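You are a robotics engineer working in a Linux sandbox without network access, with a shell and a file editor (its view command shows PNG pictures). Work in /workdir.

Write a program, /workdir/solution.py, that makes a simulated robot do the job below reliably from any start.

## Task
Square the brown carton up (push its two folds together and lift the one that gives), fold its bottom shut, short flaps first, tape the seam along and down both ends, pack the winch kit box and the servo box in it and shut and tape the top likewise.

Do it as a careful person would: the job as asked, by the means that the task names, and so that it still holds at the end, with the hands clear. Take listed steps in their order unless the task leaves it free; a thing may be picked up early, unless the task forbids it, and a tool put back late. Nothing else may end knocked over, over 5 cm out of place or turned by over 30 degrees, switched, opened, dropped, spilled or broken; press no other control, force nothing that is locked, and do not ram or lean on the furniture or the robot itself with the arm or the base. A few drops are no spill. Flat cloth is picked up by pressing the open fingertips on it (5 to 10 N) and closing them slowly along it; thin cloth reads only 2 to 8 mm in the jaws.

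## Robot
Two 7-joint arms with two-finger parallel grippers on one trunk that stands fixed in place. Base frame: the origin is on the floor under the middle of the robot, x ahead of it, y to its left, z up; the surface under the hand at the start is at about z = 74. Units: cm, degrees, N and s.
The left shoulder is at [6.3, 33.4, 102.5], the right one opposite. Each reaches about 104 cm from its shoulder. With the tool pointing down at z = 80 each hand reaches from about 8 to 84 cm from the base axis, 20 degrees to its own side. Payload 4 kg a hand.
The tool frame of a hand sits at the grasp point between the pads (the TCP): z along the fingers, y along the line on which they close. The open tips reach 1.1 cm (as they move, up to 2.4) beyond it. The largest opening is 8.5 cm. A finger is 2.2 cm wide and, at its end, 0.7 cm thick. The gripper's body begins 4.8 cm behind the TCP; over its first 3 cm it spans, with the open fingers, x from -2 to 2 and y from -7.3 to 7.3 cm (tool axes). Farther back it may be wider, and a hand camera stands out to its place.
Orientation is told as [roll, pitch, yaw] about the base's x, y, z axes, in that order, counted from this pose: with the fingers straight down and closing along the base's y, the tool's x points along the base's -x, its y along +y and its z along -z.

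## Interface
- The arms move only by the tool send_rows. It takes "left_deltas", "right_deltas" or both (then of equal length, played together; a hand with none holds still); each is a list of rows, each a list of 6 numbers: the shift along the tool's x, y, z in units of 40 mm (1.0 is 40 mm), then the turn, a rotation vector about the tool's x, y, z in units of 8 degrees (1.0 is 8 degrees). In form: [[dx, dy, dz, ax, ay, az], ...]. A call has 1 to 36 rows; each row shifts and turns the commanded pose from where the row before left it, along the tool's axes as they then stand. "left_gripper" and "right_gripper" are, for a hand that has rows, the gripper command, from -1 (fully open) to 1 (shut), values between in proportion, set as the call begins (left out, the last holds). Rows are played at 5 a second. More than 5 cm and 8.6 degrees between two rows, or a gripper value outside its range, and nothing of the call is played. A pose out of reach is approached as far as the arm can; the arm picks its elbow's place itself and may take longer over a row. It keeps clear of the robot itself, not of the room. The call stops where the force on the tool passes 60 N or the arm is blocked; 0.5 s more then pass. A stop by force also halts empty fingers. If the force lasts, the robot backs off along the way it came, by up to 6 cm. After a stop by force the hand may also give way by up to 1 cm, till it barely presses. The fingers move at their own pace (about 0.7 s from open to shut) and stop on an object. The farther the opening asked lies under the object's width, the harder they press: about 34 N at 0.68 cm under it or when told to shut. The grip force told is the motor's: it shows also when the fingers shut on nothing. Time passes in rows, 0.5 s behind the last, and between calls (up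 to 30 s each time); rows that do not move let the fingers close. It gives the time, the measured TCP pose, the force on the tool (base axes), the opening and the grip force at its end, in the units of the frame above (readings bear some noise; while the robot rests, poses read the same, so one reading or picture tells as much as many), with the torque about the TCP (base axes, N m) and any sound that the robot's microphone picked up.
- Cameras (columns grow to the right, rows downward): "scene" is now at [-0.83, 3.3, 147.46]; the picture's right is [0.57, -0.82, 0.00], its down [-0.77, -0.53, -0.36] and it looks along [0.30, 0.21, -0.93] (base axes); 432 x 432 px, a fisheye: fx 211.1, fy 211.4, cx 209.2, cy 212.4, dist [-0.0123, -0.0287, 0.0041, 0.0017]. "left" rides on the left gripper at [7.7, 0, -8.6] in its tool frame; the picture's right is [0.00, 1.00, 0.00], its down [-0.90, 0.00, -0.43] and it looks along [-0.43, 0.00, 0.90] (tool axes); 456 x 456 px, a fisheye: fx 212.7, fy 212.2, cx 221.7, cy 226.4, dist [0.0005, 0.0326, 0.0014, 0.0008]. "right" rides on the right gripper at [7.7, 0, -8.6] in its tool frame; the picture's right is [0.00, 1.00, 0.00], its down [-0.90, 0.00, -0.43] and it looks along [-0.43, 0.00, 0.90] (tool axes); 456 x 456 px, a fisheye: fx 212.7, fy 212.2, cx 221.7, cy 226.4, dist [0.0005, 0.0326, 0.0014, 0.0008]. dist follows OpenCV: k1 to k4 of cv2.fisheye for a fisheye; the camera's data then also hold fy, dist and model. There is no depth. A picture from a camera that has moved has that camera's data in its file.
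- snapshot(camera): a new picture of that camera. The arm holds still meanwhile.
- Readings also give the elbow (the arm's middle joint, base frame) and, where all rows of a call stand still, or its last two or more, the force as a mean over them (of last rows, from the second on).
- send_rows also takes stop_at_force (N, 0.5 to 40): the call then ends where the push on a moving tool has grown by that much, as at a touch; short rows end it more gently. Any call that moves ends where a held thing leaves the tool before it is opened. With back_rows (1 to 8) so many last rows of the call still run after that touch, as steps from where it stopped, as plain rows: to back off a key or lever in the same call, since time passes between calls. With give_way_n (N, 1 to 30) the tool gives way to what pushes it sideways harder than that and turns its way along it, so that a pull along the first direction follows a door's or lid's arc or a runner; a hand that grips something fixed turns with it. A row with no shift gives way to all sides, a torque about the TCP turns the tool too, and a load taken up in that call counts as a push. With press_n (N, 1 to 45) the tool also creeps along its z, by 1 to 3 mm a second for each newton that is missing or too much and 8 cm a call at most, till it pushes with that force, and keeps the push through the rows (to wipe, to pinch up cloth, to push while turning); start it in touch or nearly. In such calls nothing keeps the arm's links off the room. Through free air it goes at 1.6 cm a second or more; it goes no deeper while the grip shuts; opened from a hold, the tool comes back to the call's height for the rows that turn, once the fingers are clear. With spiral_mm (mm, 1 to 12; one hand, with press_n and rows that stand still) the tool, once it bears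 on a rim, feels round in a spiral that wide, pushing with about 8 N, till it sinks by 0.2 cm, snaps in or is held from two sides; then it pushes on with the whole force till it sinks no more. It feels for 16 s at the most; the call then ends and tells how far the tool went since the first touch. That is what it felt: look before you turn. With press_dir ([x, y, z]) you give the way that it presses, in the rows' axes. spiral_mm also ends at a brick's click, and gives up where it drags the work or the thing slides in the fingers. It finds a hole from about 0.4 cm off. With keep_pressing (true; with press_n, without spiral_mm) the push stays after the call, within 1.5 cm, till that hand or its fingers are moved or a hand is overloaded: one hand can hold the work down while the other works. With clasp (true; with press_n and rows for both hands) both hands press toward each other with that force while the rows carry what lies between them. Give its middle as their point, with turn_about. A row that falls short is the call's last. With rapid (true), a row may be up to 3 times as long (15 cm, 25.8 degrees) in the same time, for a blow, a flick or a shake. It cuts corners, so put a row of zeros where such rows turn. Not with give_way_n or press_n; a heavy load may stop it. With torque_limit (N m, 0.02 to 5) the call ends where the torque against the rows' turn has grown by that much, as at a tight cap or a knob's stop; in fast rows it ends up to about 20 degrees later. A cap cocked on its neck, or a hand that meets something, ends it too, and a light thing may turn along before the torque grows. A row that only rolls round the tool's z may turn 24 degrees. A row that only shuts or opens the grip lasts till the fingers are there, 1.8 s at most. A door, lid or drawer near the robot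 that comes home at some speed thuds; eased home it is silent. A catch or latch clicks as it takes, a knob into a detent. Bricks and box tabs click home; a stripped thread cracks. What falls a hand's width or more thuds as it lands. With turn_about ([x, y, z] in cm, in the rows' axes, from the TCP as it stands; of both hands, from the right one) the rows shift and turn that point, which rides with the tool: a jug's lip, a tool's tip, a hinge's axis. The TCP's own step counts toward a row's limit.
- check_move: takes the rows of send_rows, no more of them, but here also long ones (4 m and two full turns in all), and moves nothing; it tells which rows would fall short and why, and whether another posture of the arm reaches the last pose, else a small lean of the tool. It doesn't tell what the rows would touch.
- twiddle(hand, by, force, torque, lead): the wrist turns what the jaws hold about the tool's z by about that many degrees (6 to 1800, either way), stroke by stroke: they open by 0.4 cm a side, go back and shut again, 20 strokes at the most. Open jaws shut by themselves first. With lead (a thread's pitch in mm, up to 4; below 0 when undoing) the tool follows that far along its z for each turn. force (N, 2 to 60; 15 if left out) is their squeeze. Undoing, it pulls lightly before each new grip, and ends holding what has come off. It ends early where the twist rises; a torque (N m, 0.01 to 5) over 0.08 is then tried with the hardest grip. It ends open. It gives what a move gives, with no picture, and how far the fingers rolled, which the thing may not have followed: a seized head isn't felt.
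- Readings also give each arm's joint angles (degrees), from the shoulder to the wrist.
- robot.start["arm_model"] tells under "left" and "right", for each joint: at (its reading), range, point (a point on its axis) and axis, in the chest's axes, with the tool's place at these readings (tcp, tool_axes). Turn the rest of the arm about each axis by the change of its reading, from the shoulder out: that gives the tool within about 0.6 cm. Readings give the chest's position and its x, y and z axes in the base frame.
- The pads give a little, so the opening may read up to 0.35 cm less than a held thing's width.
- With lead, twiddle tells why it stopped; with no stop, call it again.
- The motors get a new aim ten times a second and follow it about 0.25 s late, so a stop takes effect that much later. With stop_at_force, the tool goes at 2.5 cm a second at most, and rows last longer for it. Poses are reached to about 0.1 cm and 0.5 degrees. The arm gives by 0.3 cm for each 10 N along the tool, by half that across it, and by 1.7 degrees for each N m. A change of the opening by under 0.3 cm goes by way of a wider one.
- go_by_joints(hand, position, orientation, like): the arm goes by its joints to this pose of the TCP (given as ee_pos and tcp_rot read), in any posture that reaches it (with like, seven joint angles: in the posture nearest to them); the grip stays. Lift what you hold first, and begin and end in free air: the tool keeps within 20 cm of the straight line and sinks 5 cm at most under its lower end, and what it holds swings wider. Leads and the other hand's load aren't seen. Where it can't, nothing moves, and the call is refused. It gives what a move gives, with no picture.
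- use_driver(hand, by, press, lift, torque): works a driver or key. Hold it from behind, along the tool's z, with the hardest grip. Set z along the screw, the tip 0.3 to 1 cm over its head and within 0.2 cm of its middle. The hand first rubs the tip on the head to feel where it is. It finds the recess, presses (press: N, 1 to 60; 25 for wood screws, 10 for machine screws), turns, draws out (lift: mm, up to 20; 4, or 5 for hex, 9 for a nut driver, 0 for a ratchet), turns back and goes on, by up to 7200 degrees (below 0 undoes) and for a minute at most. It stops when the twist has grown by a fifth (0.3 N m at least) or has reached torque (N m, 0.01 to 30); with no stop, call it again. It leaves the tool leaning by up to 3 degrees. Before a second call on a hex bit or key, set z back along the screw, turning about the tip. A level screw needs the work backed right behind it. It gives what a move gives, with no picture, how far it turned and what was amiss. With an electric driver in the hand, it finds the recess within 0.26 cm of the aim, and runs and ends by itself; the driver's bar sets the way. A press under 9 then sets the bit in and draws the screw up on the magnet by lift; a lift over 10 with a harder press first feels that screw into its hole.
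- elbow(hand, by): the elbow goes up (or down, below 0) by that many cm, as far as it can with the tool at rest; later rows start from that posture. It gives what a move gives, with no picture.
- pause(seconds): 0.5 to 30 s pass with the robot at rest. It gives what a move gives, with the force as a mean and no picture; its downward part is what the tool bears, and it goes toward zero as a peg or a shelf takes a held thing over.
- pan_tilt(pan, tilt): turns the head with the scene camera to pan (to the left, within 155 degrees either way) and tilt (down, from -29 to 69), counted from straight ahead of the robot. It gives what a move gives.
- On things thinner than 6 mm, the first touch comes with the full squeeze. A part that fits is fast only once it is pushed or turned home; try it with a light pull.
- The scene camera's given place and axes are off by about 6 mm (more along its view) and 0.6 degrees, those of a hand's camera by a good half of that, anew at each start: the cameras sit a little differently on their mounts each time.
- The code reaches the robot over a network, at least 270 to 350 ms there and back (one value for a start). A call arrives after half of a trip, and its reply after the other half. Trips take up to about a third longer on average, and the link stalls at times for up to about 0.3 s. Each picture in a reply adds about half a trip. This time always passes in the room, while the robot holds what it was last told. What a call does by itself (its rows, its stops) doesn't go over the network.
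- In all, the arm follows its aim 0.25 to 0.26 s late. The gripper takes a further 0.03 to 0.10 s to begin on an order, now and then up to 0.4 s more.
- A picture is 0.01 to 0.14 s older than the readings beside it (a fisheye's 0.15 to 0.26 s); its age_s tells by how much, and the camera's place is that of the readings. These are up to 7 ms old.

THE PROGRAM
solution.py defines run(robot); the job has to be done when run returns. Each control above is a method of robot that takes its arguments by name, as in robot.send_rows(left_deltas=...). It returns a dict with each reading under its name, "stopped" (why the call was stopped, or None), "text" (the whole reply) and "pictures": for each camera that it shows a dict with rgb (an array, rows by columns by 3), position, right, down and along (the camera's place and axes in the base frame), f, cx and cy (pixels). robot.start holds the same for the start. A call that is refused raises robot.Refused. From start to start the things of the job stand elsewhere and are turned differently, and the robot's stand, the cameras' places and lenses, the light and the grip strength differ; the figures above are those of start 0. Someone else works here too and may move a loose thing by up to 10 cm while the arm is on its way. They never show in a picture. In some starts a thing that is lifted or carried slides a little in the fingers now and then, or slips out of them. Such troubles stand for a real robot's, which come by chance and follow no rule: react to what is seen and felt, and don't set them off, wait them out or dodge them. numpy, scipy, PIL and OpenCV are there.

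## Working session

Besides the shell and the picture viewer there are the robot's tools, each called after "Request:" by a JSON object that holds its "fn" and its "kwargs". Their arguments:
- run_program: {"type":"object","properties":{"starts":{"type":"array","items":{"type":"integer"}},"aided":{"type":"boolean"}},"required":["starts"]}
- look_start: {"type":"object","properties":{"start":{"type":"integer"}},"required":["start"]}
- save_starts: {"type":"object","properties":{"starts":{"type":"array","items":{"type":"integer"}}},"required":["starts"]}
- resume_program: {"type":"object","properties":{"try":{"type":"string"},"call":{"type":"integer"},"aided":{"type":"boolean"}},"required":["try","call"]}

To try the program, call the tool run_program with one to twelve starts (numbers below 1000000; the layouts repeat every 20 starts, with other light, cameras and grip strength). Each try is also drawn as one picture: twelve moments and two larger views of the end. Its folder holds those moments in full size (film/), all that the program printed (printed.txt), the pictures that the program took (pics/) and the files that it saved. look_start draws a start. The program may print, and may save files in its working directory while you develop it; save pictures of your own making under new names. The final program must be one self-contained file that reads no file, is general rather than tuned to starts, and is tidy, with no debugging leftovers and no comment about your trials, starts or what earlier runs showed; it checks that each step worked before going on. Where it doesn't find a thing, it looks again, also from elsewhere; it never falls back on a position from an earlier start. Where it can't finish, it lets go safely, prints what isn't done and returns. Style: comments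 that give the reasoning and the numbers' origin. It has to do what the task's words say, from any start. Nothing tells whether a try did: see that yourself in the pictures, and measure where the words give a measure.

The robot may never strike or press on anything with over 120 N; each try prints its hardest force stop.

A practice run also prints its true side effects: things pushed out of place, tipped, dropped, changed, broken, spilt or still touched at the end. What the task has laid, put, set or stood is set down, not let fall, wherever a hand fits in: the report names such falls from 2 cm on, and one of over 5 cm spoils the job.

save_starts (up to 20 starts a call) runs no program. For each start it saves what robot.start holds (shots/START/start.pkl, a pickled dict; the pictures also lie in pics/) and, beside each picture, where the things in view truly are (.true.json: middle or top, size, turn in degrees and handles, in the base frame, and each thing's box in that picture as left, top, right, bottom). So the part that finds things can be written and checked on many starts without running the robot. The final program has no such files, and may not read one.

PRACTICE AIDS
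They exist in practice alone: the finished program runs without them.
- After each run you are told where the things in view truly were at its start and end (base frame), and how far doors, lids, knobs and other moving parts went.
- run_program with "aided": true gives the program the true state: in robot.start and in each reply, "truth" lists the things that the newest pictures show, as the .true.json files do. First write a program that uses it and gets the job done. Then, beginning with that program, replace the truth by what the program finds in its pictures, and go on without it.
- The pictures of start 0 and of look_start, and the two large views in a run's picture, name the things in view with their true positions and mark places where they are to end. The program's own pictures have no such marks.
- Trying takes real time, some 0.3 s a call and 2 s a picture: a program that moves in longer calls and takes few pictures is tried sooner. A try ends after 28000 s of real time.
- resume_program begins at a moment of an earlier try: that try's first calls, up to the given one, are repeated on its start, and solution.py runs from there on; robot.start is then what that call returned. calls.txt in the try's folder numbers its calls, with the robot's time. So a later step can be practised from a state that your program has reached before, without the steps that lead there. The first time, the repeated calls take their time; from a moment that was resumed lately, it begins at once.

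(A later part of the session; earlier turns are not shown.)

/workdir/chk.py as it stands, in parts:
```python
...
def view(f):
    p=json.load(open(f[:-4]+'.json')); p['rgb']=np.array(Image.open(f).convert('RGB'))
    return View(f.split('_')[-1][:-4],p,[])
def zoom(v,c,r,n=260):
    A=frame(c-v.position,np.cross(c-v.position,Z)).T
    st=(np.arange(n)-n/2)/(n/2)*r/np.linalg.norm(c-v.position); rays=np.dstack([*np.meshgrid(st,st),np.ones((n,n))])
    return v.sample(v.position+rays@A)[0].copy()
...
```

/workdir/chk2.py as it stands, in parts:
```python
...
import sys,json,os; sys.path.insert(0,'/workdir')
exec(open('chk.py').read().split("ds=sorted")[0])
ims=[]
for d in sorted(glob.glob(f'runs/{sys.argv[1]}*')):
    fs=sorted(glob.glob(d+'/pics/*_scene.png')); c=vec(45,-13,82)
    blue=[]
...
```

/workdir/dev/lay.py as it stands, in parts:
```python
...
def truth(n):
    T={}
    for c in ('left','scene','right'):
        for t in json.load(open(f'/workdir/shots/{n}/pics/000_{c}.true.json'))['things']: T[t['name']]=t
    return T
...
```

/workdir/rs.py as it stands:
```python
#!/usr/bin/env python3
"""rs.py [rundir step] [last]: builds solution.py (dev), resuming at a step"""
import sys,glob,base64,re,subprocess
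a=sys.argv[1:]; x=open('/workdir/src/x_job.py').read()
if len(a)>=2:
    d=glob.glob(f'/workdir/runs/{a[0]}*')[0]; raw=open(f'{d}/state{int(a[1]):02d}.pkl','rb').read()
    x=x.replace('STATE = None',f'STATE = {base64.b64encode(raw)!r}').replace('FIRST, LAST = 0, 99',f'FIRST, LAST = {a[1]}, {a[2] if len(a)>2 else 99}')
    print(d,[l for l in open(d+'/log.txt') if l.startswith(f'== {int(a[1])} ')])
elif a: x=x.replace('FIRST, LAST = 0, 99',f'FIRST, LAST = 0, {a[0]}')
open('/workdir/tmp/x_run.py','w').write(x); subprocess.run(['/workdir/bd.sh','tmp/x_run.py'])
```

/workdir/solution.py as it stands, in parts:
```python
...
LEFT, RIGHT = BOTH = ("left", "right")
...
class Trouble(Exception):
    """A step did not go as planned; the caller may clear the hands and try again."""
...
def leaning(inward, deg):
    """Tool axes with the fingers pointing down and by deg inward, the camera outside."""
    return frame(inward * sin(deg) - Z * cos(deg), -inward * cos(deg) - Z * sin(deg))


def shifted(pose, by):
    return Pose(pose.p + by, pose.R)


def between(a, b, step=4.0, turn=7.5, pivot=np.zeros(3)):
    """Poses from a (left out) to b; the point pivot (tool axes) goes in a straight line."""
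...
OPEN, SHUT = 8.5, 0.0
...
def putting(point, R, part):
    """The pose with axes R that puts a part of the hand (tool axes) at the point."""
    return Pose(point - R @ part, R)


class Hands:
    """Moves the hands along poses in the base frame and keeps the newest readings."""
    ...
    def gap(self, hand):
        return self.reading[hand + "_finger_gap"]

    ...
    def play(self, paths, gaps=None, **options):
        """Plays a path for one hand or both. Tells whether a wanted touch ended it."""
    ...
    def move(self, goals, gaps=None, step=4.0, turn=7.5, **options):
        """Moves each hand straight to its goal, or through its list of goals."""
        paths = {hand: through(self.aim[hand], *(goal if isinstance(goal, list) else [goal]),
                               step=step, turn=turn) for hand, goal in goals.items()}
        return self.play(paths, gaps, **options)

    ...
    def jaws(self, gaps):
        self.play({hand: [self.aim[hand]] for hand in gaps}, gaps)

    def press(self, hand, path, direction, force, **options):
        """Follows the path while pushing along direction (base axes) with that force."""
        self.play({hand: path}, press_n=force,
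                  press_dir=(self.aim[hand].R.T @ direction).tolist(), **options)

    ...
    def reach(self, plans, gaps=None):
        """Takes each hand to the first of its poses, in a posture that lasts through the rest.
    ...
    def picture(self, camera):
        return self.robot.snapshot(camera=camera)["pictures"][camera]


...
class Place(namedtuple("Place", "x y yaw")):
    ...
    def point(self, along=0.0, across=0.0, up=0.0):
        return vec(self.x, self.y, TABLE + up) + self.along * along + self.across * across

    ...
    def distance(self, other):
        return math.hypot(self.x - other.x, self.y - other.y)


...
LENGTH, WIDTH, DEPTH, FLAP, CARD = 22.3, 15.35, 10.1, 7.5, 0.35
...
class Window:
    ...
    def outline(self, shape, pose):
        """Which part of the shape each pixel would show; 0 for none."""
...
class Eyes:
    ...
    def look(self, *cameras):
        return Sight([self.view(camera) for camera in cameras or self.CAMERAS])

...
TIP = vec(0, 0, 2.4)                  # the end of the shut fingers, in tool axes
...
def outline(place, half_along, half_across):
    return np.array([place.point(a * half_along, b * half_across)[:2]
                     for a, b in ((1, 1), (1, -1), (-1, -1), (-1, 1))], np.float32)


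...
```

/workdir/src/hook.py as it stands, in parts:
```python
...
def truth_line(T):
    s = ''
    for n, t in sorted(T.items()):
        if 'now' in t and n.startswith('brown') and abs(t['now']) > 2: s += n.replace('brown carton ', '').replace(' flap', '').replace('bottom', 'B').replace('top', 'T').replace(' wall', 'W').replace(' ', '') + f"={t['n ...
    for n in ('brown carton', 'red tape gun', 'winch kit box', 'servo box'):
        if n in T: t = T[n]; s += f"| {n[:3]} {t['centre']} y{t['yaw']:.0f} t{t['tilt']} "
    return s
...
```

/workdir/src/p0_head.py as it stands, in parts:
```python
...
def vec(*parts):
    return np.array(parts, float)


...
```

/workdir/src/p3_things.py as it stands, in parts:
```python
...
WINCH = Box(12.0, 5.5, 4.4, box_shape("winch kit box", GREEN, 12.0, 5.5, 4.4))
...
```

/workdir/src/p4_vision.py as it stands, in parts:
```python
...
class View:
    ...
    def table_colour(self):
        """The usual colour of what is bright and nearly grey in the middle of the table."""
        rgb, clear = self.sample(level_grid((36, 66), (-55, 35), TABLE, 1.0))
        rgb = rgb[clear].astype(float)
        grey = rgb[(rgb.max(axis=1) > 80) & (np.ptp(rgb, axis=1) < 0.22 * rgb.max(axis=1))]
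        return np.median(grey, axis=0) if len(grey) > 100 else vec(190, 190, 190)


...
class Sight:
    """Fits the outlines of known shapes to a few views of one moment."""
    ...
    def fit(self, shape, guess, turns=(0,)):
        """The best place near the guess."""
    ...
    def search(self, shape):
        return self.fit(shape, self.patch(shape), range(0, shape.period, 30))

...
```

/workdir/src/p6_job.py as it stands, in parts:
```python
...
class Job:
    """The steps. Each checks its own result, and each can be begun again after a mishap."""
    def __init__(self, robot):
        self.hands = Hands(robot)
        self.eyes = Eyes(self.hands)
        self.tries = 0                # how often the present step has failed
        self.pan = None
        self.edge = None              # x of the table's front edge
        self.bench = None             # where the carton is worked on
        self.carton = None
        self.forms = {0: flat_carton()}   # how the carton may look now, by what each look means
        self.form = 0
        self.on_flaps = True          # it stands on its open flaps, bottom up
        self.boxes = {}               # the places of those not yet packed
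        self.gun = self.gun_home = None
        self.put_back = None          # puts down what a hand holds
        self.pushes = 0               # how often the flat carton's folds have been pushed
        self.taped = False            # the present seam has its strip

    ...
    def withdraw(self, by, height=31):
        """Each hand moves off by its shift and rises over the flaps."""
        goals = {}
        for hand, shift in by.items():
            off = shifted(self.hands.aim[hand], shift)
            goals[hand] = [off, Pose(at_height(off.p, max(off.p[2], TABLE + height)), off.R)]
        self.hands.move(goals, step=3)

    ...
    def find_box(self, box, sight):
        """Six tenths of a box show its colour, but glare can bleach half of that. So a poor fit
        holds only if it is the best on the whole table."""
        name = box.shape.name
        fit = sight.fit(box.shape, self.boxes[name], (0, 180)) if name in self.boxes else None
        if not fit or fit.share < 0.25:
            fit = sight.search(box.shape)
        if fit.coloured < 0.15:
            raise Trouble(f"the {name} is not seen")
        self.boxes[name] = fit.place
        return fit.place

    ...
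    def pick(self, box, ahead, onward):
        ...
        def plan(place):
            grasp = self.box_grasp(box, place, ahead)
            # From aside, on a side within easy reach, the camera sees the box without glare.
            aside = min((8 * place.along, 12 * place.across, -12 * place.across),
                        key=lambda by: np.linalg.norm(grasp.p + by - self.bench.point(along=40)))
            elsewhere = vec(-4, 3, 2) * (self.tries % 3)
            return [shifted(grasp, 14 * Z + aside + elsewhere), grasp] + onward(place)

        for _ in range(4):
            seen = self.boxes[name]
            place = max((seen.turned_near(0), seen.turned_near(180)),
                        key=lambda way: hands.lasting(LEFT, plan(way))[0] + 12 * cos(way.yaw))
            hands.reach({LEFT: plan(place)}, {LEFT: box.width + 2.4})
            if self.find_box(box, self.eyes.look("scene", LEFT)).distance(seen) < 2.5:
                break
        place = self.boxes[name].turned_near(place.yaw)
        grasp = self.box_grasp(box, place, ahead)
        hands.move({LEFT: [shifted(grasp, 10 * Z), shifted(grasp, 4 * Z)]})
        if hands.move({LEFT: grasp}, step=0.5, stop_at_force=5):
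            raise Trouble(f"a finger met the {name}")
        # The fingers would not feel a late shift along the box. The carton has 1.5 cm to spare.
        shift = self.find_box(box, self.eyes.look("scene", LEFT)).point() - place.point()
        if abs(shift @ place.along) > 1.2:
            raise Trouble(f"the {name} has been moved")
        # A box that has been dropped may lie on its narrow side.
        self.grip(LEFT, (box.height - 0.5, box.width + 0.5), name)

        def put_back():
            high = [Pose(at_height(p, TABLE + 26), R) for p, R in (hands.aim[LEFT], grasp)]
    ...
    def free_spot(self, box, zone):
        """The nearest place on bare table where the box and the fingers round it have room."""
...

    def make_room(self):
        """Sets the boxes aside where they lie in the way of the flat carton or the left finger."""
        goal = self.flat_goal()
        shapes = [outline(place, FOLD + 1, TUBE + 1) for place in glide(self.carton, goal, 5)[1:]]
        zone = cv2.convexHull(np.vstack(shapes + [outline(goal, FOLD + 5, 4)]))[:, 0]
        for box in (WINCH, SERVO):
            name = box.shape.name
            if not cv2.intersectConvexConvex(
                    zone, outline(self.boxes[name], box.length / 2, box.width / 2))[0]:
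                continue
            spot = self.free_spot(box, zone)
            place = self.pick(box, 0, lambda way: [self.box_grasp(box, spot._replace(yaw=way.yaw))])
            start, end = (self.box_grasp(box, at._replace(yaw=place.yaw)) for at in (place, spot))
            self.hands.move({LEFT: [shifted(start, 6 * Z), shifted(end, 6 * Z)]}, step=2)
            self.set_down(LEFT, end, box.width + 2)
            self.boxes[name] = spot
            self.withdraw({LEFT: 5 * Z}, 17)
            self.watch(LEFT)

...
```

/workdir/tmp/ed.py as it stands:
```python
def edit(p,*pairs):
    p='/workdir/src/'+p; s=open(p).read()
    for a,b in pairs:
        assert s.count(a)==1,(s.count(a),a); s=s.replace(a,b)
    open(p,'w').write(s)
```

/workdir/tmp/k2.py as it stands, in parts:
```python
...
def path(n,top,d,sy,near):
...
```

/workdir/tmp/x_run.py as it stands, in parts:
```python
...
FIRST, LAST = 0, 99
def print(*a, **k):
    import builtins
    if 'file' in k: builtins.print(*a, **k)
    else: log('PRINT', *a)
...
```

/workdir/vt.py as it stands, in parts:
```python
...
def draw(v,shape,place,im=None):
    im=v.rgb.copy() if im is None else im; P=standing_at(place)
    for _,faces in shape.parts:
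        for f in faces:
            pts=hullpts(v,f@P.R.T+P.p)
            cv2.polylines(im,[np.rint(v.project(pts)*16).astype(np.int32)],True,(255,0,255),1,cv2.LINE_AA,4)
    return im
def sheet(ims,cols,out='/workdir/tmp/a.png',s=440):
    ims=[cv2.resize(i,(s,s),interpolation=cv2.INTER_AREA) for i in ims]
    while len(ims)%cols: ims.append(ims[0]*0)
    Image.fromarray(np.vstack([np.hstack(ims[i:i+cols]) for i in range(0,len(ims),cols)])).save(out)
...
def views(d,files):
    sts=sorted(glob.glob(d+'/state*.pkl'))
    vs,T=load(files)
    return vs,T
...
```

```bash
cd /workdir && sed -n '606,858p' solution.py; sed -n '1450,1517p' solution.py
```

```text
def level_grid(xs, ys, z, step):
    x, y = np.meshgrid(np.arange(*xs, step), np.arange(*ys, step), indexing="ij")
    return np.dstack([x, y, np.full(x.shape, z)])


class Window:
    """The part of a view around a thing, redrawn as a pinhole picture so edges are straight."""

    SIZE = 280

    def __init__(self, view, shape, place, margin):
        corners = np.vstack([piece for _, pieces in shape.parts for piece in pieces])
        middle = place.point(up=corners[:, 2].max() / 2)
        radius = np.linalg.norm(corners - Z * corners[:, 2].max() / 2, axis=1).max() + margin
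        self.view, self.distance = view, np.linalg.norm(middle - view.position)
        self.axes = frame(middle - view.position, view.axes[0]).T
        half = math.tan(min(math.asin(min(radius / self.distance, 1)), 1.0))
        self.focal = self.SIZE / 2 / half
        steps = (np.arange(self.SIZE) - self.SIZE / 2) / self.focal
        rays = np.dstack([*np.meshgrid(steps, steps), np.ones((self.SIZE, self.SIZE))])
        self.classes = view.classes(view.position + rays @ self.axes)
        # A blur of 0.25 cm lets views that disagree a little settle on their mean.
        blur = 0.25 * self.focal / self.distance
        self.votes = [cv2.GaussianBlur(votes[self.classes], (0, 0), blur)
                      for votes, _ in shape.parts]
        self.cell = (self.distance / self.focal) ** 2

    def trust(self, shape):
        """A mounting error grows with the distance; gloss glares when seen from straight above."""
        slant = math.degrees(math.acos(-self.axes[2, 2]))
        glare = np.interp(slant, [20, 33], [0.03, 1]) if shape.glossy else 1
        return glare * (0.4 if self.view.table.min() > 250 else 1) / (self.distance + 15) ** 2

    def outline(self, shape, pose):
        """Which part of the shape each pixel would show; 0 for none."""
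        image = np.zeros((self.SIZE, self.SIZE), np.uint8)
        R, shift = self.axes @ pose.R, self.axes @ (pose.p - self.view.position)
        for number, (_, pieces) in enumerate(shape.parts, 1):
            local = np.array(pieces) @ R.T + shift
            pixels = self.SIZE / 2 + self.focal * local[..., :2] / np.maximum(local[..., 2:], 1)
            for piece in np.rint(16 * pixels).astype(np.int32):
                cv2.fillConvexPoly(image, cv2.convexHull(piece), number, cv2.LINE_8, 4)
        return image

    def score(self, shape, pose):
        """The evidence inside the outline, in square cm."""
        image = self.outline(shape, pose)
        return self.cell * sum(float(np.vdot(votes, (image == number).astype(np.float32)))
                               for number, votes in enumerate(self.votes, 1))

    def areas(self, shape, pose):
        """The area of each colour class inside the outline."""
        return self.cell * np.bincount(self.classes[self.outline(shape, pose) > 0], minlength=10)


def standing_at(place):
    return Pose(place.point(), rot(Z, place.yaw))


def climb(score, start, steps, fineness):
    """The values near start with the best score."""
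    start, steps = vec(*start), vec(*steps)
    simplex = np.vstack([np.zeros(len(start)), np.eye(len(start))])
    best = minimize(lambda u: -score(start + u * steps), simplex[0], method="Nelder-Mead",
                    options={"initial_simplex": simplex, "xatol": fineness, "fatol": math.inf})
    return start + best.x * steps


def mounting_error(view, tool):
    """How far a hand's camera sits from its given place, in tool axes.

    The outline of the open fingertips is known (2.2 by 0.7 cm; their rounded end shows 0.9
    beyond the TCP), so the error is the shift that lays it on the edge from black to bright.
    """
    corners = np.array([[1.1, 4.95, 0.1], [1.1, 4.95, 0.9], [1.1, 4.25, 0.9],
                        [-1.1, 4.25, 0.9], [-1.1, 4.25, -1.8]])
    sides = np.array([np.linspace(a, b, 8)[1:-1] for a, b in zip(corners, corners[1:])])
    sides = np.vstack([sides, (sides * [1, -1, 1])[:, ::-1]])
    light = cv2.GaussianBlur(view.rgb.max(axis=2).astype(np.float32), (0, 0), 1.2)

    def contrast(error):
        pixels = view.project((sides - error) @ tool.R.T + tool.p)
        out = (pixels[:, -1:] - pixels[:, :1])[..., ::-1] * [-1, 1]
        out *= 2 / np.linalg.norm(out, axis=-1, keepdims=True)
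        outside, inside = (cv2.remap(light, spots.astype(np.float32), None, cv2.INTER_LINEAR)
                           for spots in (pixels + out, pixels - out))
        return np.mean(outside - inside)

    coarse = max(itertools.product(np.arange(-0.9, 1, 0.2), repeat=3), key=contrast)
    return climb(contrast, coarse, (0.1, 0.1, 0.1), 0.1)


# share: how much of the outline agrees with the views, up to 1; evidence: how much in all;
# coloured: the share of it that shows the thing's main colour.
Fit = namedtuple("Fit", "place share evidence coloured")


class Sight:
    """Fits the outlines of known shapes to a few views of one moment."""

    def __init__(self, views):
        self.views = views

    def windows(self, shape, place, margin=6):
        windows = [Window(view, shape, place, margin) for view in self.views]
        return [(window, window.trust(shape)) for window in windows]

    @staticmethod
    def score(windows, shape, place):
        pose = standing_at(place)
        return sum(weight * window.score(shape, pose) for window, weight in windows)

    def fit(self, shape, guess, turns=(0,)):
        """The best place near the guess."""
        def score(place):
            return self.score(windows, shape, Place(*place))

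        windows = self.windows(shape, guess)
        starts = [guess._replace(yaw=guess.yaw + turn) for turn in turns]
        place = Place(*max((climb(score, at, (2.5, 2.5, 12), 0.1) for at in starts), key=score))
        if place.distance(guess) > 2:
            windows = self.windows(shape, place)
        place = Place(*climb(score, place, (0.6, 0.6, 2), 0.03))
        areas = sum(weight * window.areas(shape, standing_at(place)) for window, weight in windows)
        seen = max(areas.sum() - areas[HIDDEN], 1e-9)
        return Fit(place, score(place) / seen, score(place), areas[shape.colour] / seen)

    def patch(self, shape):
        """Where the largest patch of the shape's colour lies on the table."""
        height, size = shape.patch
        grid = level_grid((16, 84), (-84, 48), TABLE + height, 0.5)
        votes = 0.0
        for view in self.views:
            classes = view.classes(grid)
            near = 1 / (np.linalg.norm(grid - view.position, axis=2) + 40) ** 2
            votes += near * np.select([classes == shape.colour, classes == HIDDEN], [1, 0], -0.2)
        density = cv2.GaussianBlur(votes, (0, 0), 0.7 * size)
        x, y, _ = grid[np.unravel_index(density.argmax(), density.shape)]
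        return Place(x, y, 0.0)

    def search(self, shape):
        return self.fit(shape, self.patch(shape), range(0, shape.period, 30))

    def gun_at_rest(self):
        """The pose of a gun that may lie any way round."""
        def pose(x, y, yaw, up, slope, roll):
            R = gun_axes(yaw, slope, roll)
            return Pose(vec(x, y, TABLE + up) - R @ HANDLE_MIDDLE, R)

        def score(values):
            gun, total = pose(*values), 0.0
            for window, weight in windows:
                hub_shows = (window.view.position - gun.p) @ gun.R[:, 2] > ROLL[2]
                total += weight * window.score(sides[hub_shows], gun)
            return total

        def settled(rest, yaw, part):
            """From a start with this part of the gun at the red patch."""
            x, y, _ = spot.point() + gun_axes(yaw, *rest[1:]) @ (HANDLE_MIDDLE - part)
            return [*climb(lambda at: score([*at, *rest]), (x, y, yaw), (4, 4, 20), 0.25), *rest]

        sides = {shows: fallen_gun(shows) for shows in (False, True)}
        spot = self.patch(sides[False])
        windows = self.windows(sides[False], spot, 16)
        rough = sorted(itertools.starmap(settled, itertools.product(
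            GUN_RESTS, range(0, 360, 45), (HANDLE_MIDDLE, ROLL))), key=score)
        best = max((climb(score, at, (1, 1, 5, 1, 5, 8), 0.1) for at in rough[-8:]), key=score)
        gun = pose(*best)
        handle = (HANDLE_MIDDLE + np.linspace(-5 * X, 5 * X, 21))[None] @ gun.R.T + gun.p
        classes = np.array([view.classes(handle) for view in self.views])
        if np.count_nonzero(classes == RED) <= 0.4 * np.count_nonzero(classes):
            raise Trouble("the tape gun is not seen")
        return gun

    def colour_inside(self, colour, carton):
        """The largest area of this colour that a view shows through the open carton's rim."""
        grid = level_grid((-10, 10), (-6.5, 6.5), rim_height(False), 0.25)
        points = grid @ rot(Z, carton.yaw).T + carton.point()
        return max(np.count_nonzero(view.classes(points) == colour) for view in self.views) / 16

    def table_edge(self):
        """How far ahead the table begins: the floor before it is much darker than its top."""
        view = self.views[0]
        grid = level_grid((8, 48), (-30, 10), TABLE, 0.5)
        rgb, clear = view.sample(grid)
        lit = ((rgb / view.table).max(axis=2) > 0.7) & clear
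        share = lit.sum(axis=1) / np.maximum(clear.sum(axis=1), 1)
        return grid[np.flatnonzero(share < 0.5).max(initial=0), 0, 0]


def swapped_share(before, now):
    """How much of the gun's red hub and brown tape has changed places between two pictures.

    Both fill the middle of the holding hand's view from close by, so even a small slide shows.
    """
    first, second = (colour_classes(view.rgb[170:300], view.table) for view in (before, now))
    gun = np.isin(first, (RED, BROWN)) & np.isin(second, (RED, BROWN))
    return np.count_nonzero(gun & (first != second)) / max(np.count_nonzero(gun), 1)


def robot_balls(hands, camera):
    """Balls that cover the arms, save the camera's own hand."""
    balls = []
    for hand in BOTH:
        tool, points, _ = hands.arm[hand].forward(hands.joints(hand))
        chain = [points[1], points[3], points[5], tool.p - 12 * tool.R[:, 2]]
        if hand == camera:
            chain.pop()
        else:
            spread = 1 + hands.gap(hand) / 2
            balls += [(tool.p + tool.R @ offset, radius) for offset, radius in (
                (vec(7.7, 0, -9.5), 3.5), (vec(0, 3.5, -6), 4), (vec(0, -3.5, -6), 4),
                (vec(0, spread, -1.5), 2.6), (vec(0, -spread, -1.5), 2.6),
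                (vec(0, spread - 0.5, 1), 1.8), (vec(0, 0.5 - spread, 1), 1.8))]
        balls += [(a + (b - a) * u, 5.3) for a, b in zip(chain, chain[1:])
                  for u in np.linspace(0, 1, 10)]
    return balls


class Eyes:
    """The three cameras, each with the correction of its mounting and its colour cast."""

    CAMERAS = ("scene",) + BOTH

    def __init__(self, hands):
        self.hands = hands
        self.error = {hand: mounting_error(View(hand, hands.reading["pictures"][hand], []),
                                           hands.pose(hand)) for hand in BOTH}
        self.error["scene"] = np.zeros(3)
        self.table = {}

    def view(self, camera):
        view = View(camera, self.hands.picture(camera), robot_balls(self.hands, camera))
        axes = self.hands.pose(camera).R if camera in BOTH else np.eye(3)
        view.position += axes @ self.error[camera]
        if camera not in self.table:
            self.table[camera] = view.table_colour()
        view.table = self.table[camera]
        return view

    def look(self, *cameras):
        return Sight([self.view(camera) for camera in cameras or self.CAMERAS])

    def align_scene(self, sight, shape, place):
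        """The scene camera is the less exact one: shift it till it agrees with the hands'."""
        scene, *others = sight.views
        near, far = (Sight(views).fit(shape, place) for views in (others, [scene]))
        if min(near.share, far.share) > 0.6 and near.place.distance(far.place) < 3:
            self.error["scene"] += near.place.point() - far.place.point()
            scene.position += near.place.point() - far.place.point()

# ------------------------------------------------- poses at the carton and gun

            raise Trouble("the carton did not follow")

    # ---- flaps

    def fold(self, walls, radius, leans, angle, rests):
        """Folds two opposite flaps at once, so that their pushes on the light carton cancel.

        rests gives the short and the long flaps' angles before and after, by these flaps' own.
        """
        hands, carton = self.hands, self.carton
        half = (WIDTH if walls == "long" else LENGTH) / 2
        rim = rim_height(self.on_flaps) + (0.1 if walls == "long" else -0.25)

        def poses(hand, angles, clear=0.0):
            out = outward(carton, hand, walls)
            return [flap_pose(carton.point(up=rim) + out * half, -out, a, radius,
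                              np.interp(a, [100, 165], leans), clear) for a in angles]

        ready = {hand: poses(hand, [0], 3)[0] for hand in BOTH}
        hands.reach({hand: [shifted(ready[hand], 9 * Z), ready[hand]] + poses(hand, [90, angle])
                     for hand in (RIGHT, LEFT)}, dict.fromkeys(BOTH, SHUT))
        self.still_there()
        self.forms = {key: standing_carton(self.on_flaps, *flaps) for key, flaps in rests.items()}
        hands.move(ready, step=2)
        angles = np.linspace(0, angle, int(angle / 4.6))
        jammed = hands.move({hand: poses(hand, angles) for hand in BOTH}, stop_at_force=14)
        reached = min(angles[nearest(poses(hand, angles), hands.pose(hand))] for hand in BOTH)
        # Back the way they came, as far as the flaps spring up.
        back = np.linspace(reached, max(reached - 70, 0), 10)
        hands.move({hand: poses(hand, back) for hand in BOTH})
        self.withdraw({hand: 3 * Z + 3 * outward(carton, hand, walls) for hand in BOTH})
        self.watch()
        self.find_carton()
        if jammed and reached < angle - 12 or not self.form:
            raise Trouble(f"the {walls} flaps did not go down")
        self.expect(*rests[self.form])

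    def fold_short(self):
        """They spring back by 64 degrees; from 160 they rest flat, under the long flaps' way."""
        self.fold("short", 5.5, (20, 3), 171, {a: (a, 0) for a in (0, 95)})

    def fold_long(self):
        """They stop on the short flaps and spring back to 50 degrees."""
        self.fold("long", 5.0, (30, 30), 96, {a: (95, a) for a in (0, 45)})

    def spread_flaps(self):
        """Bends the long flaps outward: hand and camera are a little wider than the carton."""
        hands, carton = self.hands, self.carton

        def tip(hand, out, up):
            way = outward(carton, hand, "long")
            point = carton.point(up=rim_height(False) + up) + out * way
            return putting(point, leaning(-way, 25), TIP)

        hands.reach({hand: [tip(hand, 8, 17), tip(hand, 4, 5), tip(hand, 8.7, 5)]
                     for hand in (RIGHT, LEFT)}, dict.fromkeys(BOTH, SHUT))
        self.still_there()
        hands.move({hand: tip(hand, 4, 9) for hand in BOTH})
        # Pushed out by 27 degrees, they rest at about 8 and give 1 cm a side.
        hands.move({hand: [tip(hand, 4, 5), tip(hand, 8.7, 5), tip(hand, 5, 5), tip(hand, 5, 9)]
                    for hand in BOTH}, step=0.6)
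        self.withdraw(dict.fromkeys(BOTH, 2 * Z))
        self.watch()
        self.expect(0, -6)
        self.find_carton()

    # ---- packing
```

```bash
cd /workdir && cat > tmp/seq.py <<'EOF'
import sys,json,os; sys.path.insert(0,'/workdir')
exec(open('look.py').read().split("ds=sorted")[0])
ims=[]
for d in sys.argv[1:]:
    d=glob.glob(f'runs/{d}*')[0]
    fs=sorted(glob.glob(d+'/pics/*_scene.png')); num=[int(os.path.basename(f)[:3]) for f in fs]
    b=[i for i in range(1,len(fs)) if num[i]-num[i-1]>=44][0]
    for f in fs[b+5:b+17]:
        z=zoom(view(f),vec(46,5,78),34); cv2.putText(z,d[-4:]+' '+os.path.basename(f)[:3],(5,20),0,.6,(255,0,255),2); ims.append(z)
sheet(ims,12,s=160)
EOF
python3 tmp/seq.py 083_start1016 083_start1017 083_start1023 083_start1027 084_start1011 084_start1029 084_start1031
```

```text
(no output)
```

View /workdir/tmp/a.png

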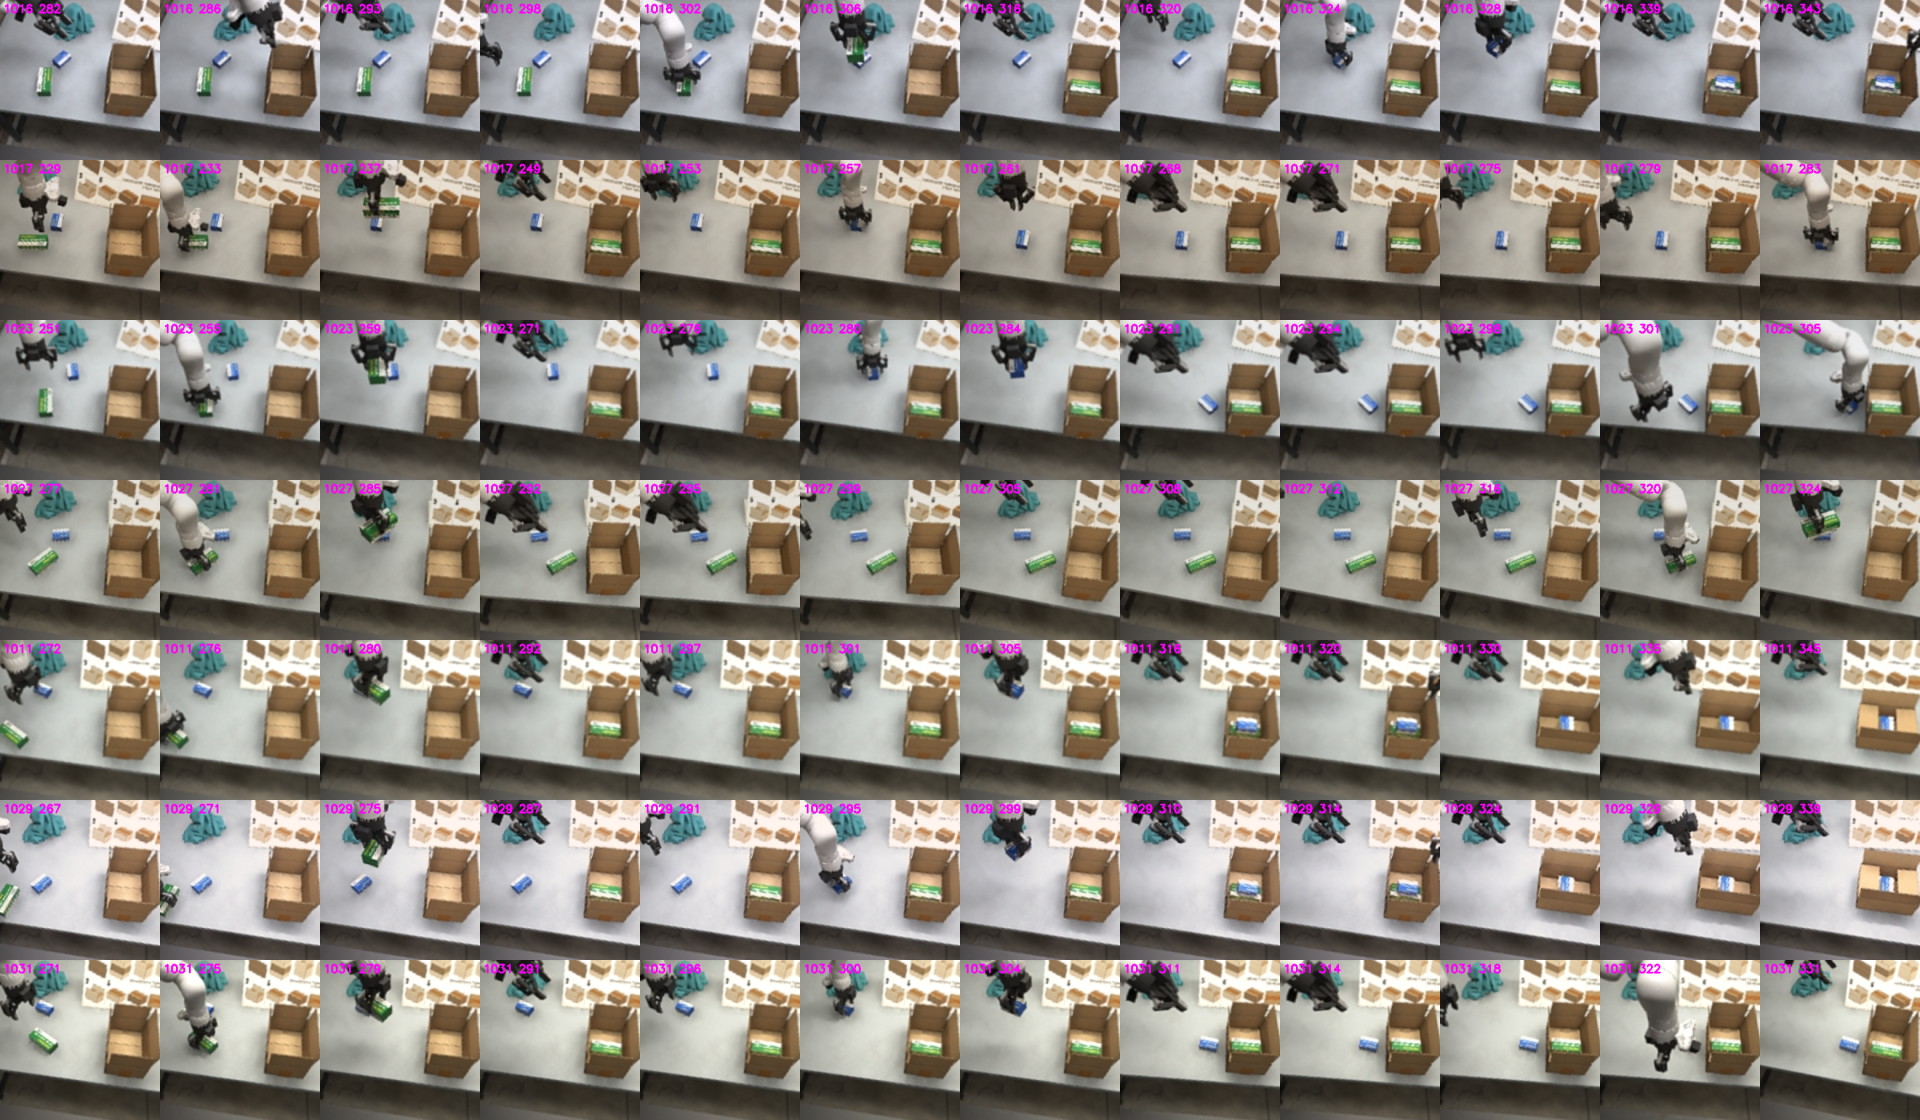

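```bash
cd /workdir && grep -B3 -A12 "PRINT Trouble: the load slipped" runs/0[6-8]*/log.txt | grep -E "slipped|send.* L\[" | grep -B1 slipped | grep " L\[" | cut -c1-210 | head -40; cat > tmp/t1.py <<'EOF'
import sys,json,os; sys.path.insert(0,'/workdir')
exec(open('look.py').read().split("ds=sorted")[0])
d='runs/083_start1027/pics/'
def sight(*ns):
    vs=[view(glob.glob(d+f'{n:03d}_*.png')[0]) for n in ns]
    for v in vs:
        f=sorted(glob.glob(d+f'*_{v.camera}.png'))[1]; v.table=view(f).table_colour()
    return Sight(vs)
old=sight(277,278).search(WINCH.shape); print(old)
s=sight(299,300); f=s.fit(WINCH.shape,old.place,(0,180)); print(f); g=s.search(WINCH.shape); print(g)
t=sight(295,296,297); h=t.search(WINCH.shape); print(h)
sheet([draw(v,WINCH.shape,g.place,draw(v,WINCH.shape,f.place)) for v in s.views]+[draw(t.views[1],WINCH.shape,h.place)],3)
EOF
python3 tmp/t1.py
```

```text
runs/064_start26/log.txt-  #529 1237s send24  L[51.1,10.1,107.9] F[0.1,0.3,0.4] g7.03 q[-8,23,-17,86,-36,70,-85] 
runs/064_start4/log.txt-  #215 515s send13  L[34.7,17.2,87.7] F[-0.1,0.7,-0.2] g0.0 q[-6,24,-45,122,24,43,-50] !! stopped in row 7 (left hand): the held thing left the tool; the commanded pose is now the measur
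runs/064_start4/log.txt-  #250 574s send15  L[34.1,22.6,88.0] F[0.3,1.0,0.5] g0.0 q[-12,18,-40,126,18,41,-38] !! stopped in row 8 (left hand): the held thing left the tool; the commanded pose is now the measure
runs/064_start4/log.txt-  #267 604s send15  L[35.4,20.1,91.1] F[0.3,0.7,-0.5] g0.01 q[-10,17,-42,120,16,48,-39] !! stopped in row 10 (left hand): the held thing left the tool; the commanded pose is now the meas
runs/070_start40/log.txt-  #227 529s send15  L[45.4,15.7,99.1] F[0.2,0.1,0.8] g0.01 q[-4,24,-41,92,17,69,8] !! heard: thud | stopped in row 15 (left hand): the held thing left the tool; the commanded pose is no
runs/070_start40/log.txt-  #241 552s send5  L[56.1,28.2,91.5] F[0.4,0.2,0.3] g7.41 q[-14,37,-33,85,22,64,27] 
runs/072_start56/log.txt-  #17 40s send13  L[43.2,9.1,84.2] F[1.3,2.7,0.4] g0.02 q[15,36,-27,103,22,46,-62] !! stopped in row 9 (left hand): the held thing left the tool; the commanded pose is now the measured 
runs/072_start56/log.txt-  #35 68s send13  L[43.4,11.3,84.1] F[0.3,0.2,-0.2] g0.0 q[13,34,-25,105,20,45,-56] !! stopped in row 10 (left hand): the held thing left the tool; the commanded pose is now the measure
runs/073_start46/log.txt-  #196 442s send24  L[45.0,10.1,107.9] F[-0.3,-0.7,-1.1] g7.03 q[-12,15,-21,98,-38,67,-83] 
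runs/073_start46/log.txt-  #207 464s send4  L[49.8,16.0,106.0] F[-0.1,0.0,-0.2] g7.03 q[2,21,-17,81,-6,76,-106] R[49.9,-37.9,106.0] F[0.6,0.8,-0.4] g0.0 q[-32,23,-27,79,-2,82,-82] 
runs/073_start46/log.txt-  #253 618s send5  L[40.0,26.1,105.8] F[-0.1,0.0,0.4] g7.03 q[-12,5,-14,100,-11,74,-89] R[39.8,-48.0,105.8] F[0.3,0.4,-0.1] g0.0 q[-72,21,-55,90,5,82,-73] 
runs/073_start46/log.txt-  #275 670s send4  L[49.9,15.7,106.1] F[0.1,-0.4,-0.2] g7.03 q[5,20,-13,81,-7,76,-105] R[50.0,-38.0,105.9] F[0.2,-0.5,0.6] g0.0 q[-23,21,-12,80,-8,82,-77] 
runs/073_start46/log.txt-  #366 894s send13  L[50.1,18.7,88.2] F[0.3,-1.0,-0.3] g0.02 q[-5,36,-35,96,24,55,-46] !! stopped in row 8 (left hand): the held thing left the tool; the commanded pose is now the measu
runs/073_start46/log.txt-  #380 916s send6  L[51.2,19.9,82.1] F[-0.2,-1.0,0.1] g7.88 q[-2,41,-29,99,26,47,-44] 
runs/082_start211/log.txt-  #226 522s send13  L[44.9,13.1,100.1] F[0.1,-0.4,0.6] g0.0 q[-2,25,-43,90,18,71,-105] !! heard: thud | stopped in row 13 (left hand): the held thing left the tool; the commanded pose 
runs/082_start211/log.txt-  #248 552s send12  L[45.0,12.9,99.9] F[-0.2,0.2,-0.1] g0.0 q[1,25,-38,90,16,71,-108] !! heard: thud | stopped in row 12 (left hand): the held thing left the tool; the commanded pose i
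runs/082_start212/log.txt-  #198 451s send16  L[39.3,23.0,90.0] F[-0.6,-1.2,1.4] g0.0 q[-14,22,-40,116,18,48,-67] !! stopped in row 10 (left hand): the held thing left the tool; the commanded pose is now the me
Fit(place=Place(x=np.float64(43.970905321129855), y=np.float64(20.280137905665743), yaw=np.float64(141.35199437613102)), share=np.float64(0.4636118224497109), evidence=np.float64(0.018549906993170776), coloured=np.float64(0.5114444551305861))
Fit(place=Place(x=np.float64(45.19046062806313), y=np.float64(3.062406201086004), yaw=np.float64(325.10181229287184)), share=np.float64(0.2752191690380383), evidence=np.float64(0.007878503486021156), coloured=np.float64(0.5008795657531898))
Fit(place=Place(x=np.float64(46.09620232959973), y=np.float64(3.769360766157511), yaw=np.float64(129.31967786200224)), share=np.float64(0.49569835476976615), evidence=np.float64(0.014863730862782622), coloured=np.float64(0.5095409788644373))
Fit(place=Place(x=np.float64(45.97596166460189), y=np.float64(4.944234337443795), yaw=np.float64(125.67592944379926)), share=np.float64(-0.026227219889004314), evidence=np.float64(-0.0010040052719152166), coloured=np.float64(0.29327796982805615))
```

View /workdir/tmp/a.png

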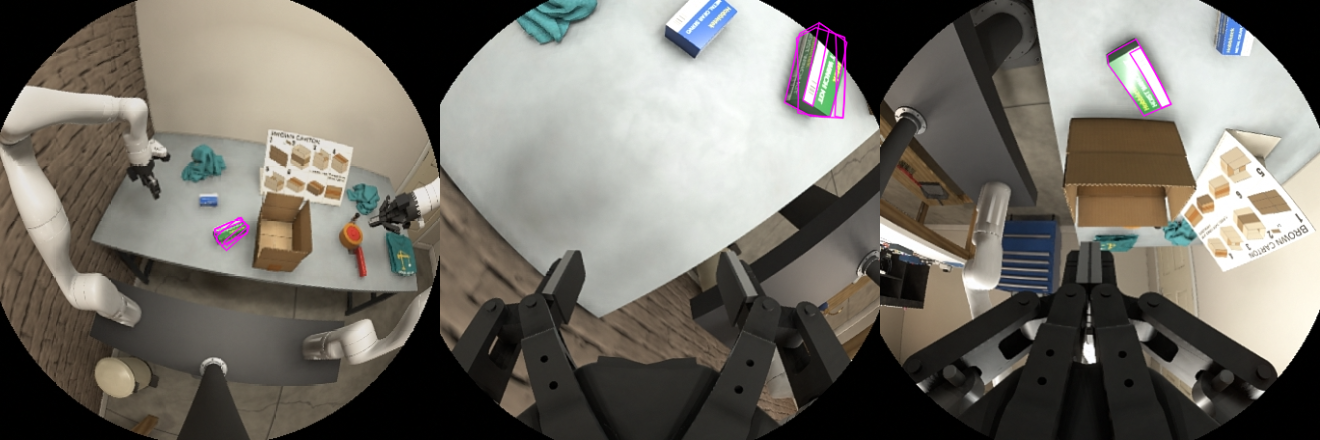

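```bash
cd /workdir && cp -r src old/src_084 && cat > tmp/e.py <<'EOF'
import sys; sys.path.insert(0,'/workdir/tmp')
from ed import edit
edit('p6_job.py',
("if not fit or fit.share < 0.25:","if not fit or fit.share < 0.25 or fit.coloured < 0.15:"),
("""        self.pushes = 0  ""","""        self.balks = 0                # how often in a row the fingers did not get round a box
        self.pushes = 0  """),
("""        for _ in range(4):
            seen = self.boxes[name]
""","""        for _ in range(7):
            seen = self.boxes[name]
"""),
("""            if self.find_box(box, self.eyes.look("scene", LEFT)).distance(seen) < 2.5:
                break
""","""            if self.find_box(box, self.eyes.look("scene", LEFT)).distance(seen) < 2.5:
                if not self.hemmed_in(box):
                    break
                self.draw_clear(box)
"""),
("""            raise Trouble(f"a finger met the {name}")
""","""            self.balks += 1
            raise Trouble(f"a finger met the {name}")
        self.balks = 0
"""),
("""    def make_room(self):
""",'''    def hemmed_in(self, box):
        """The upright hand needs 10.5 cm between a box's middle and the standing carton's wall."""
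        off = self.boxes[box.shape.name].point() - self.carton.point()
        return self.balks > 1 or not self.on_flaps and abs(off @ self.carton.across) < WIDTH / 2 + 10.5

    def draw_clear(self, box):
        """Slides a box to a free spot under the shut fingertips. Leaning by 28 degrees, the hand
        clears the carton even where the box lies against its wall."""
        hands, name = self.hands, box.shape.name
        spot = self.free_spot(box, outline(self.carton, LENGTH, WIDTH / 2 + 5.5))
        start, end = (putting(place.point(up=box.height), leaning(-Y, 28), TIP + 1.1 * X)
                      for place in (self.boxes[name], spot))
        back = -start.R[:, 2]
        self.withdraw({LEFT: 0 * Z}, 24)
        hands.reach({LEFT: [shifted(start, 22 * back), start, end]}, {LEFT: SHUT})
        hands.move({LEFT: shifted(start, 11 * back)})
        if not hands.move({LEFT: shifted(start, -back)}, step=0.4, stop_at_force=3):
            raise Trouble(f"the {name} was not felt")
        here = hands.aim[LEFT]
        hands.press(LEFT, [here] * 4 + between(here, shifted(here, end.p - start.p), 0.6), -Z, 8)
        self.boxes[name], self.balks = spot, 0
        self.withdraw({LEFT: 8 * back}, 20)

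    def make_room(self):
'''))
EOF
python3 tmp/e.py
cat > src/x_drops.py <<'EOF'
DROPS = {}
_move = Hands.move
def dropping(self, goals, *a, **k):
    g = goals.get(LEFT)
    if LEFT in self.loaded and k.get('turn') == 6 and k.get('step') == 2 and not isinstance(g, list):
        q = DROPS.get(self.robot.tag)
        if q:
            y = q.pop(0); path = between(self.aim[LEFT], g, 1, 6); i = int(np.argmin([abs(p.p[1] - y) for p in path]))
            self.play({LEFT: path[:i + 1]}); self.loaded.discard(LEFT); self.jaws({LEFT: self.gap(LEFT) + 0.9}); self.jaws({LEFT: 7})
            self.picture(LEFT); self.picture('scene'); self.jaws({LEFT: SHUT})
            log('PRINT DROP', y, truth_line({n: t for n, t in self.robot.truth.items() if 'box' in n or n == 'brown carton'}))
            raise Trouble('dropped on purpose')
    return _move(self, goals, *a, **k)
Hands.move = dropping
_dc = Job.draw_clear
def dc(self, box):
    a = self.boxes[box.shape.name]; _dc(self, box); self.hands.picture(LEFT)
    log('PRINT DRAWN', np.round(a, 1), np.round(self.boxes[box.shape.name], 1), truth_line({n: t for n, t in self.hands.robot.truth.items() if 'box' in n or n == 'brown carton'}))
Job.draw_clear = dc
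EOF
cat > dr.sh <<'EOF'
#!/bin/bash
# dr.sh RUN STEP LAST 'DROPS dict'
cd /workdir; ./rs.py $1 $2 $3; sed "s/^DROPS = {}/DROPS = $4/" src/x_drops.py >> solution.py
EOF
chmod +x dr.sh; grep -h "^== 9 " runs/082_*/log.txt; ./dr.sh 082_start214 9 10 "{'s09':[3,0,-2],'s10':[2,-1,-3]}"
```

```text
== 9 pack the winch kit box call 196 t=462
== 9 pack the winch kit box call 200 t=465
== 9 pack the winch kit box call 268 t=621
== 9 pack the winch kit box call 192 t=446
== 9 pack the winch kit box call 216 t=501
== 9 pack the winch kit box call 188 t=432
== 9 pack the winch kit box call 226 t=470
== 9 pack the winch kit box call 216 t=509
LONG 1227 103
UNUSED give_up
checked
/workdir/runs/082_start214 ['== 9 pack the winch kit box call 216 t=509\n']
```

```bash
cd /workdir && python3 - <<'EOF'
import sys; sys.path.insert(0,'/workdir/tmp')
from ed import edit
edit('p6_job.py',("""        off = self.boxes[box.shape.name].point() - self.carton.point()
        return self.balks > 1 or not self.on_flaps and abs(off @ self.carton.across) < WIDTH / 2 + 10.5
""","""        off = (self.boxes[box.shape.name].point() - self.carton.point()) @ self.carton.across
        return self.balks > 1 or not self.on_flaps and abs(off) < WIDTH / 2 + 10.5
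"""))
EOF
./rs.py 12; sed "s/^DROPS = {}/DROPS = {'s09':[3,0,-2],'s10':[1,-2,-4,-10]}/" src/x_drops.py >> solution.py
```

```text
UNUSED give_up
checked
```

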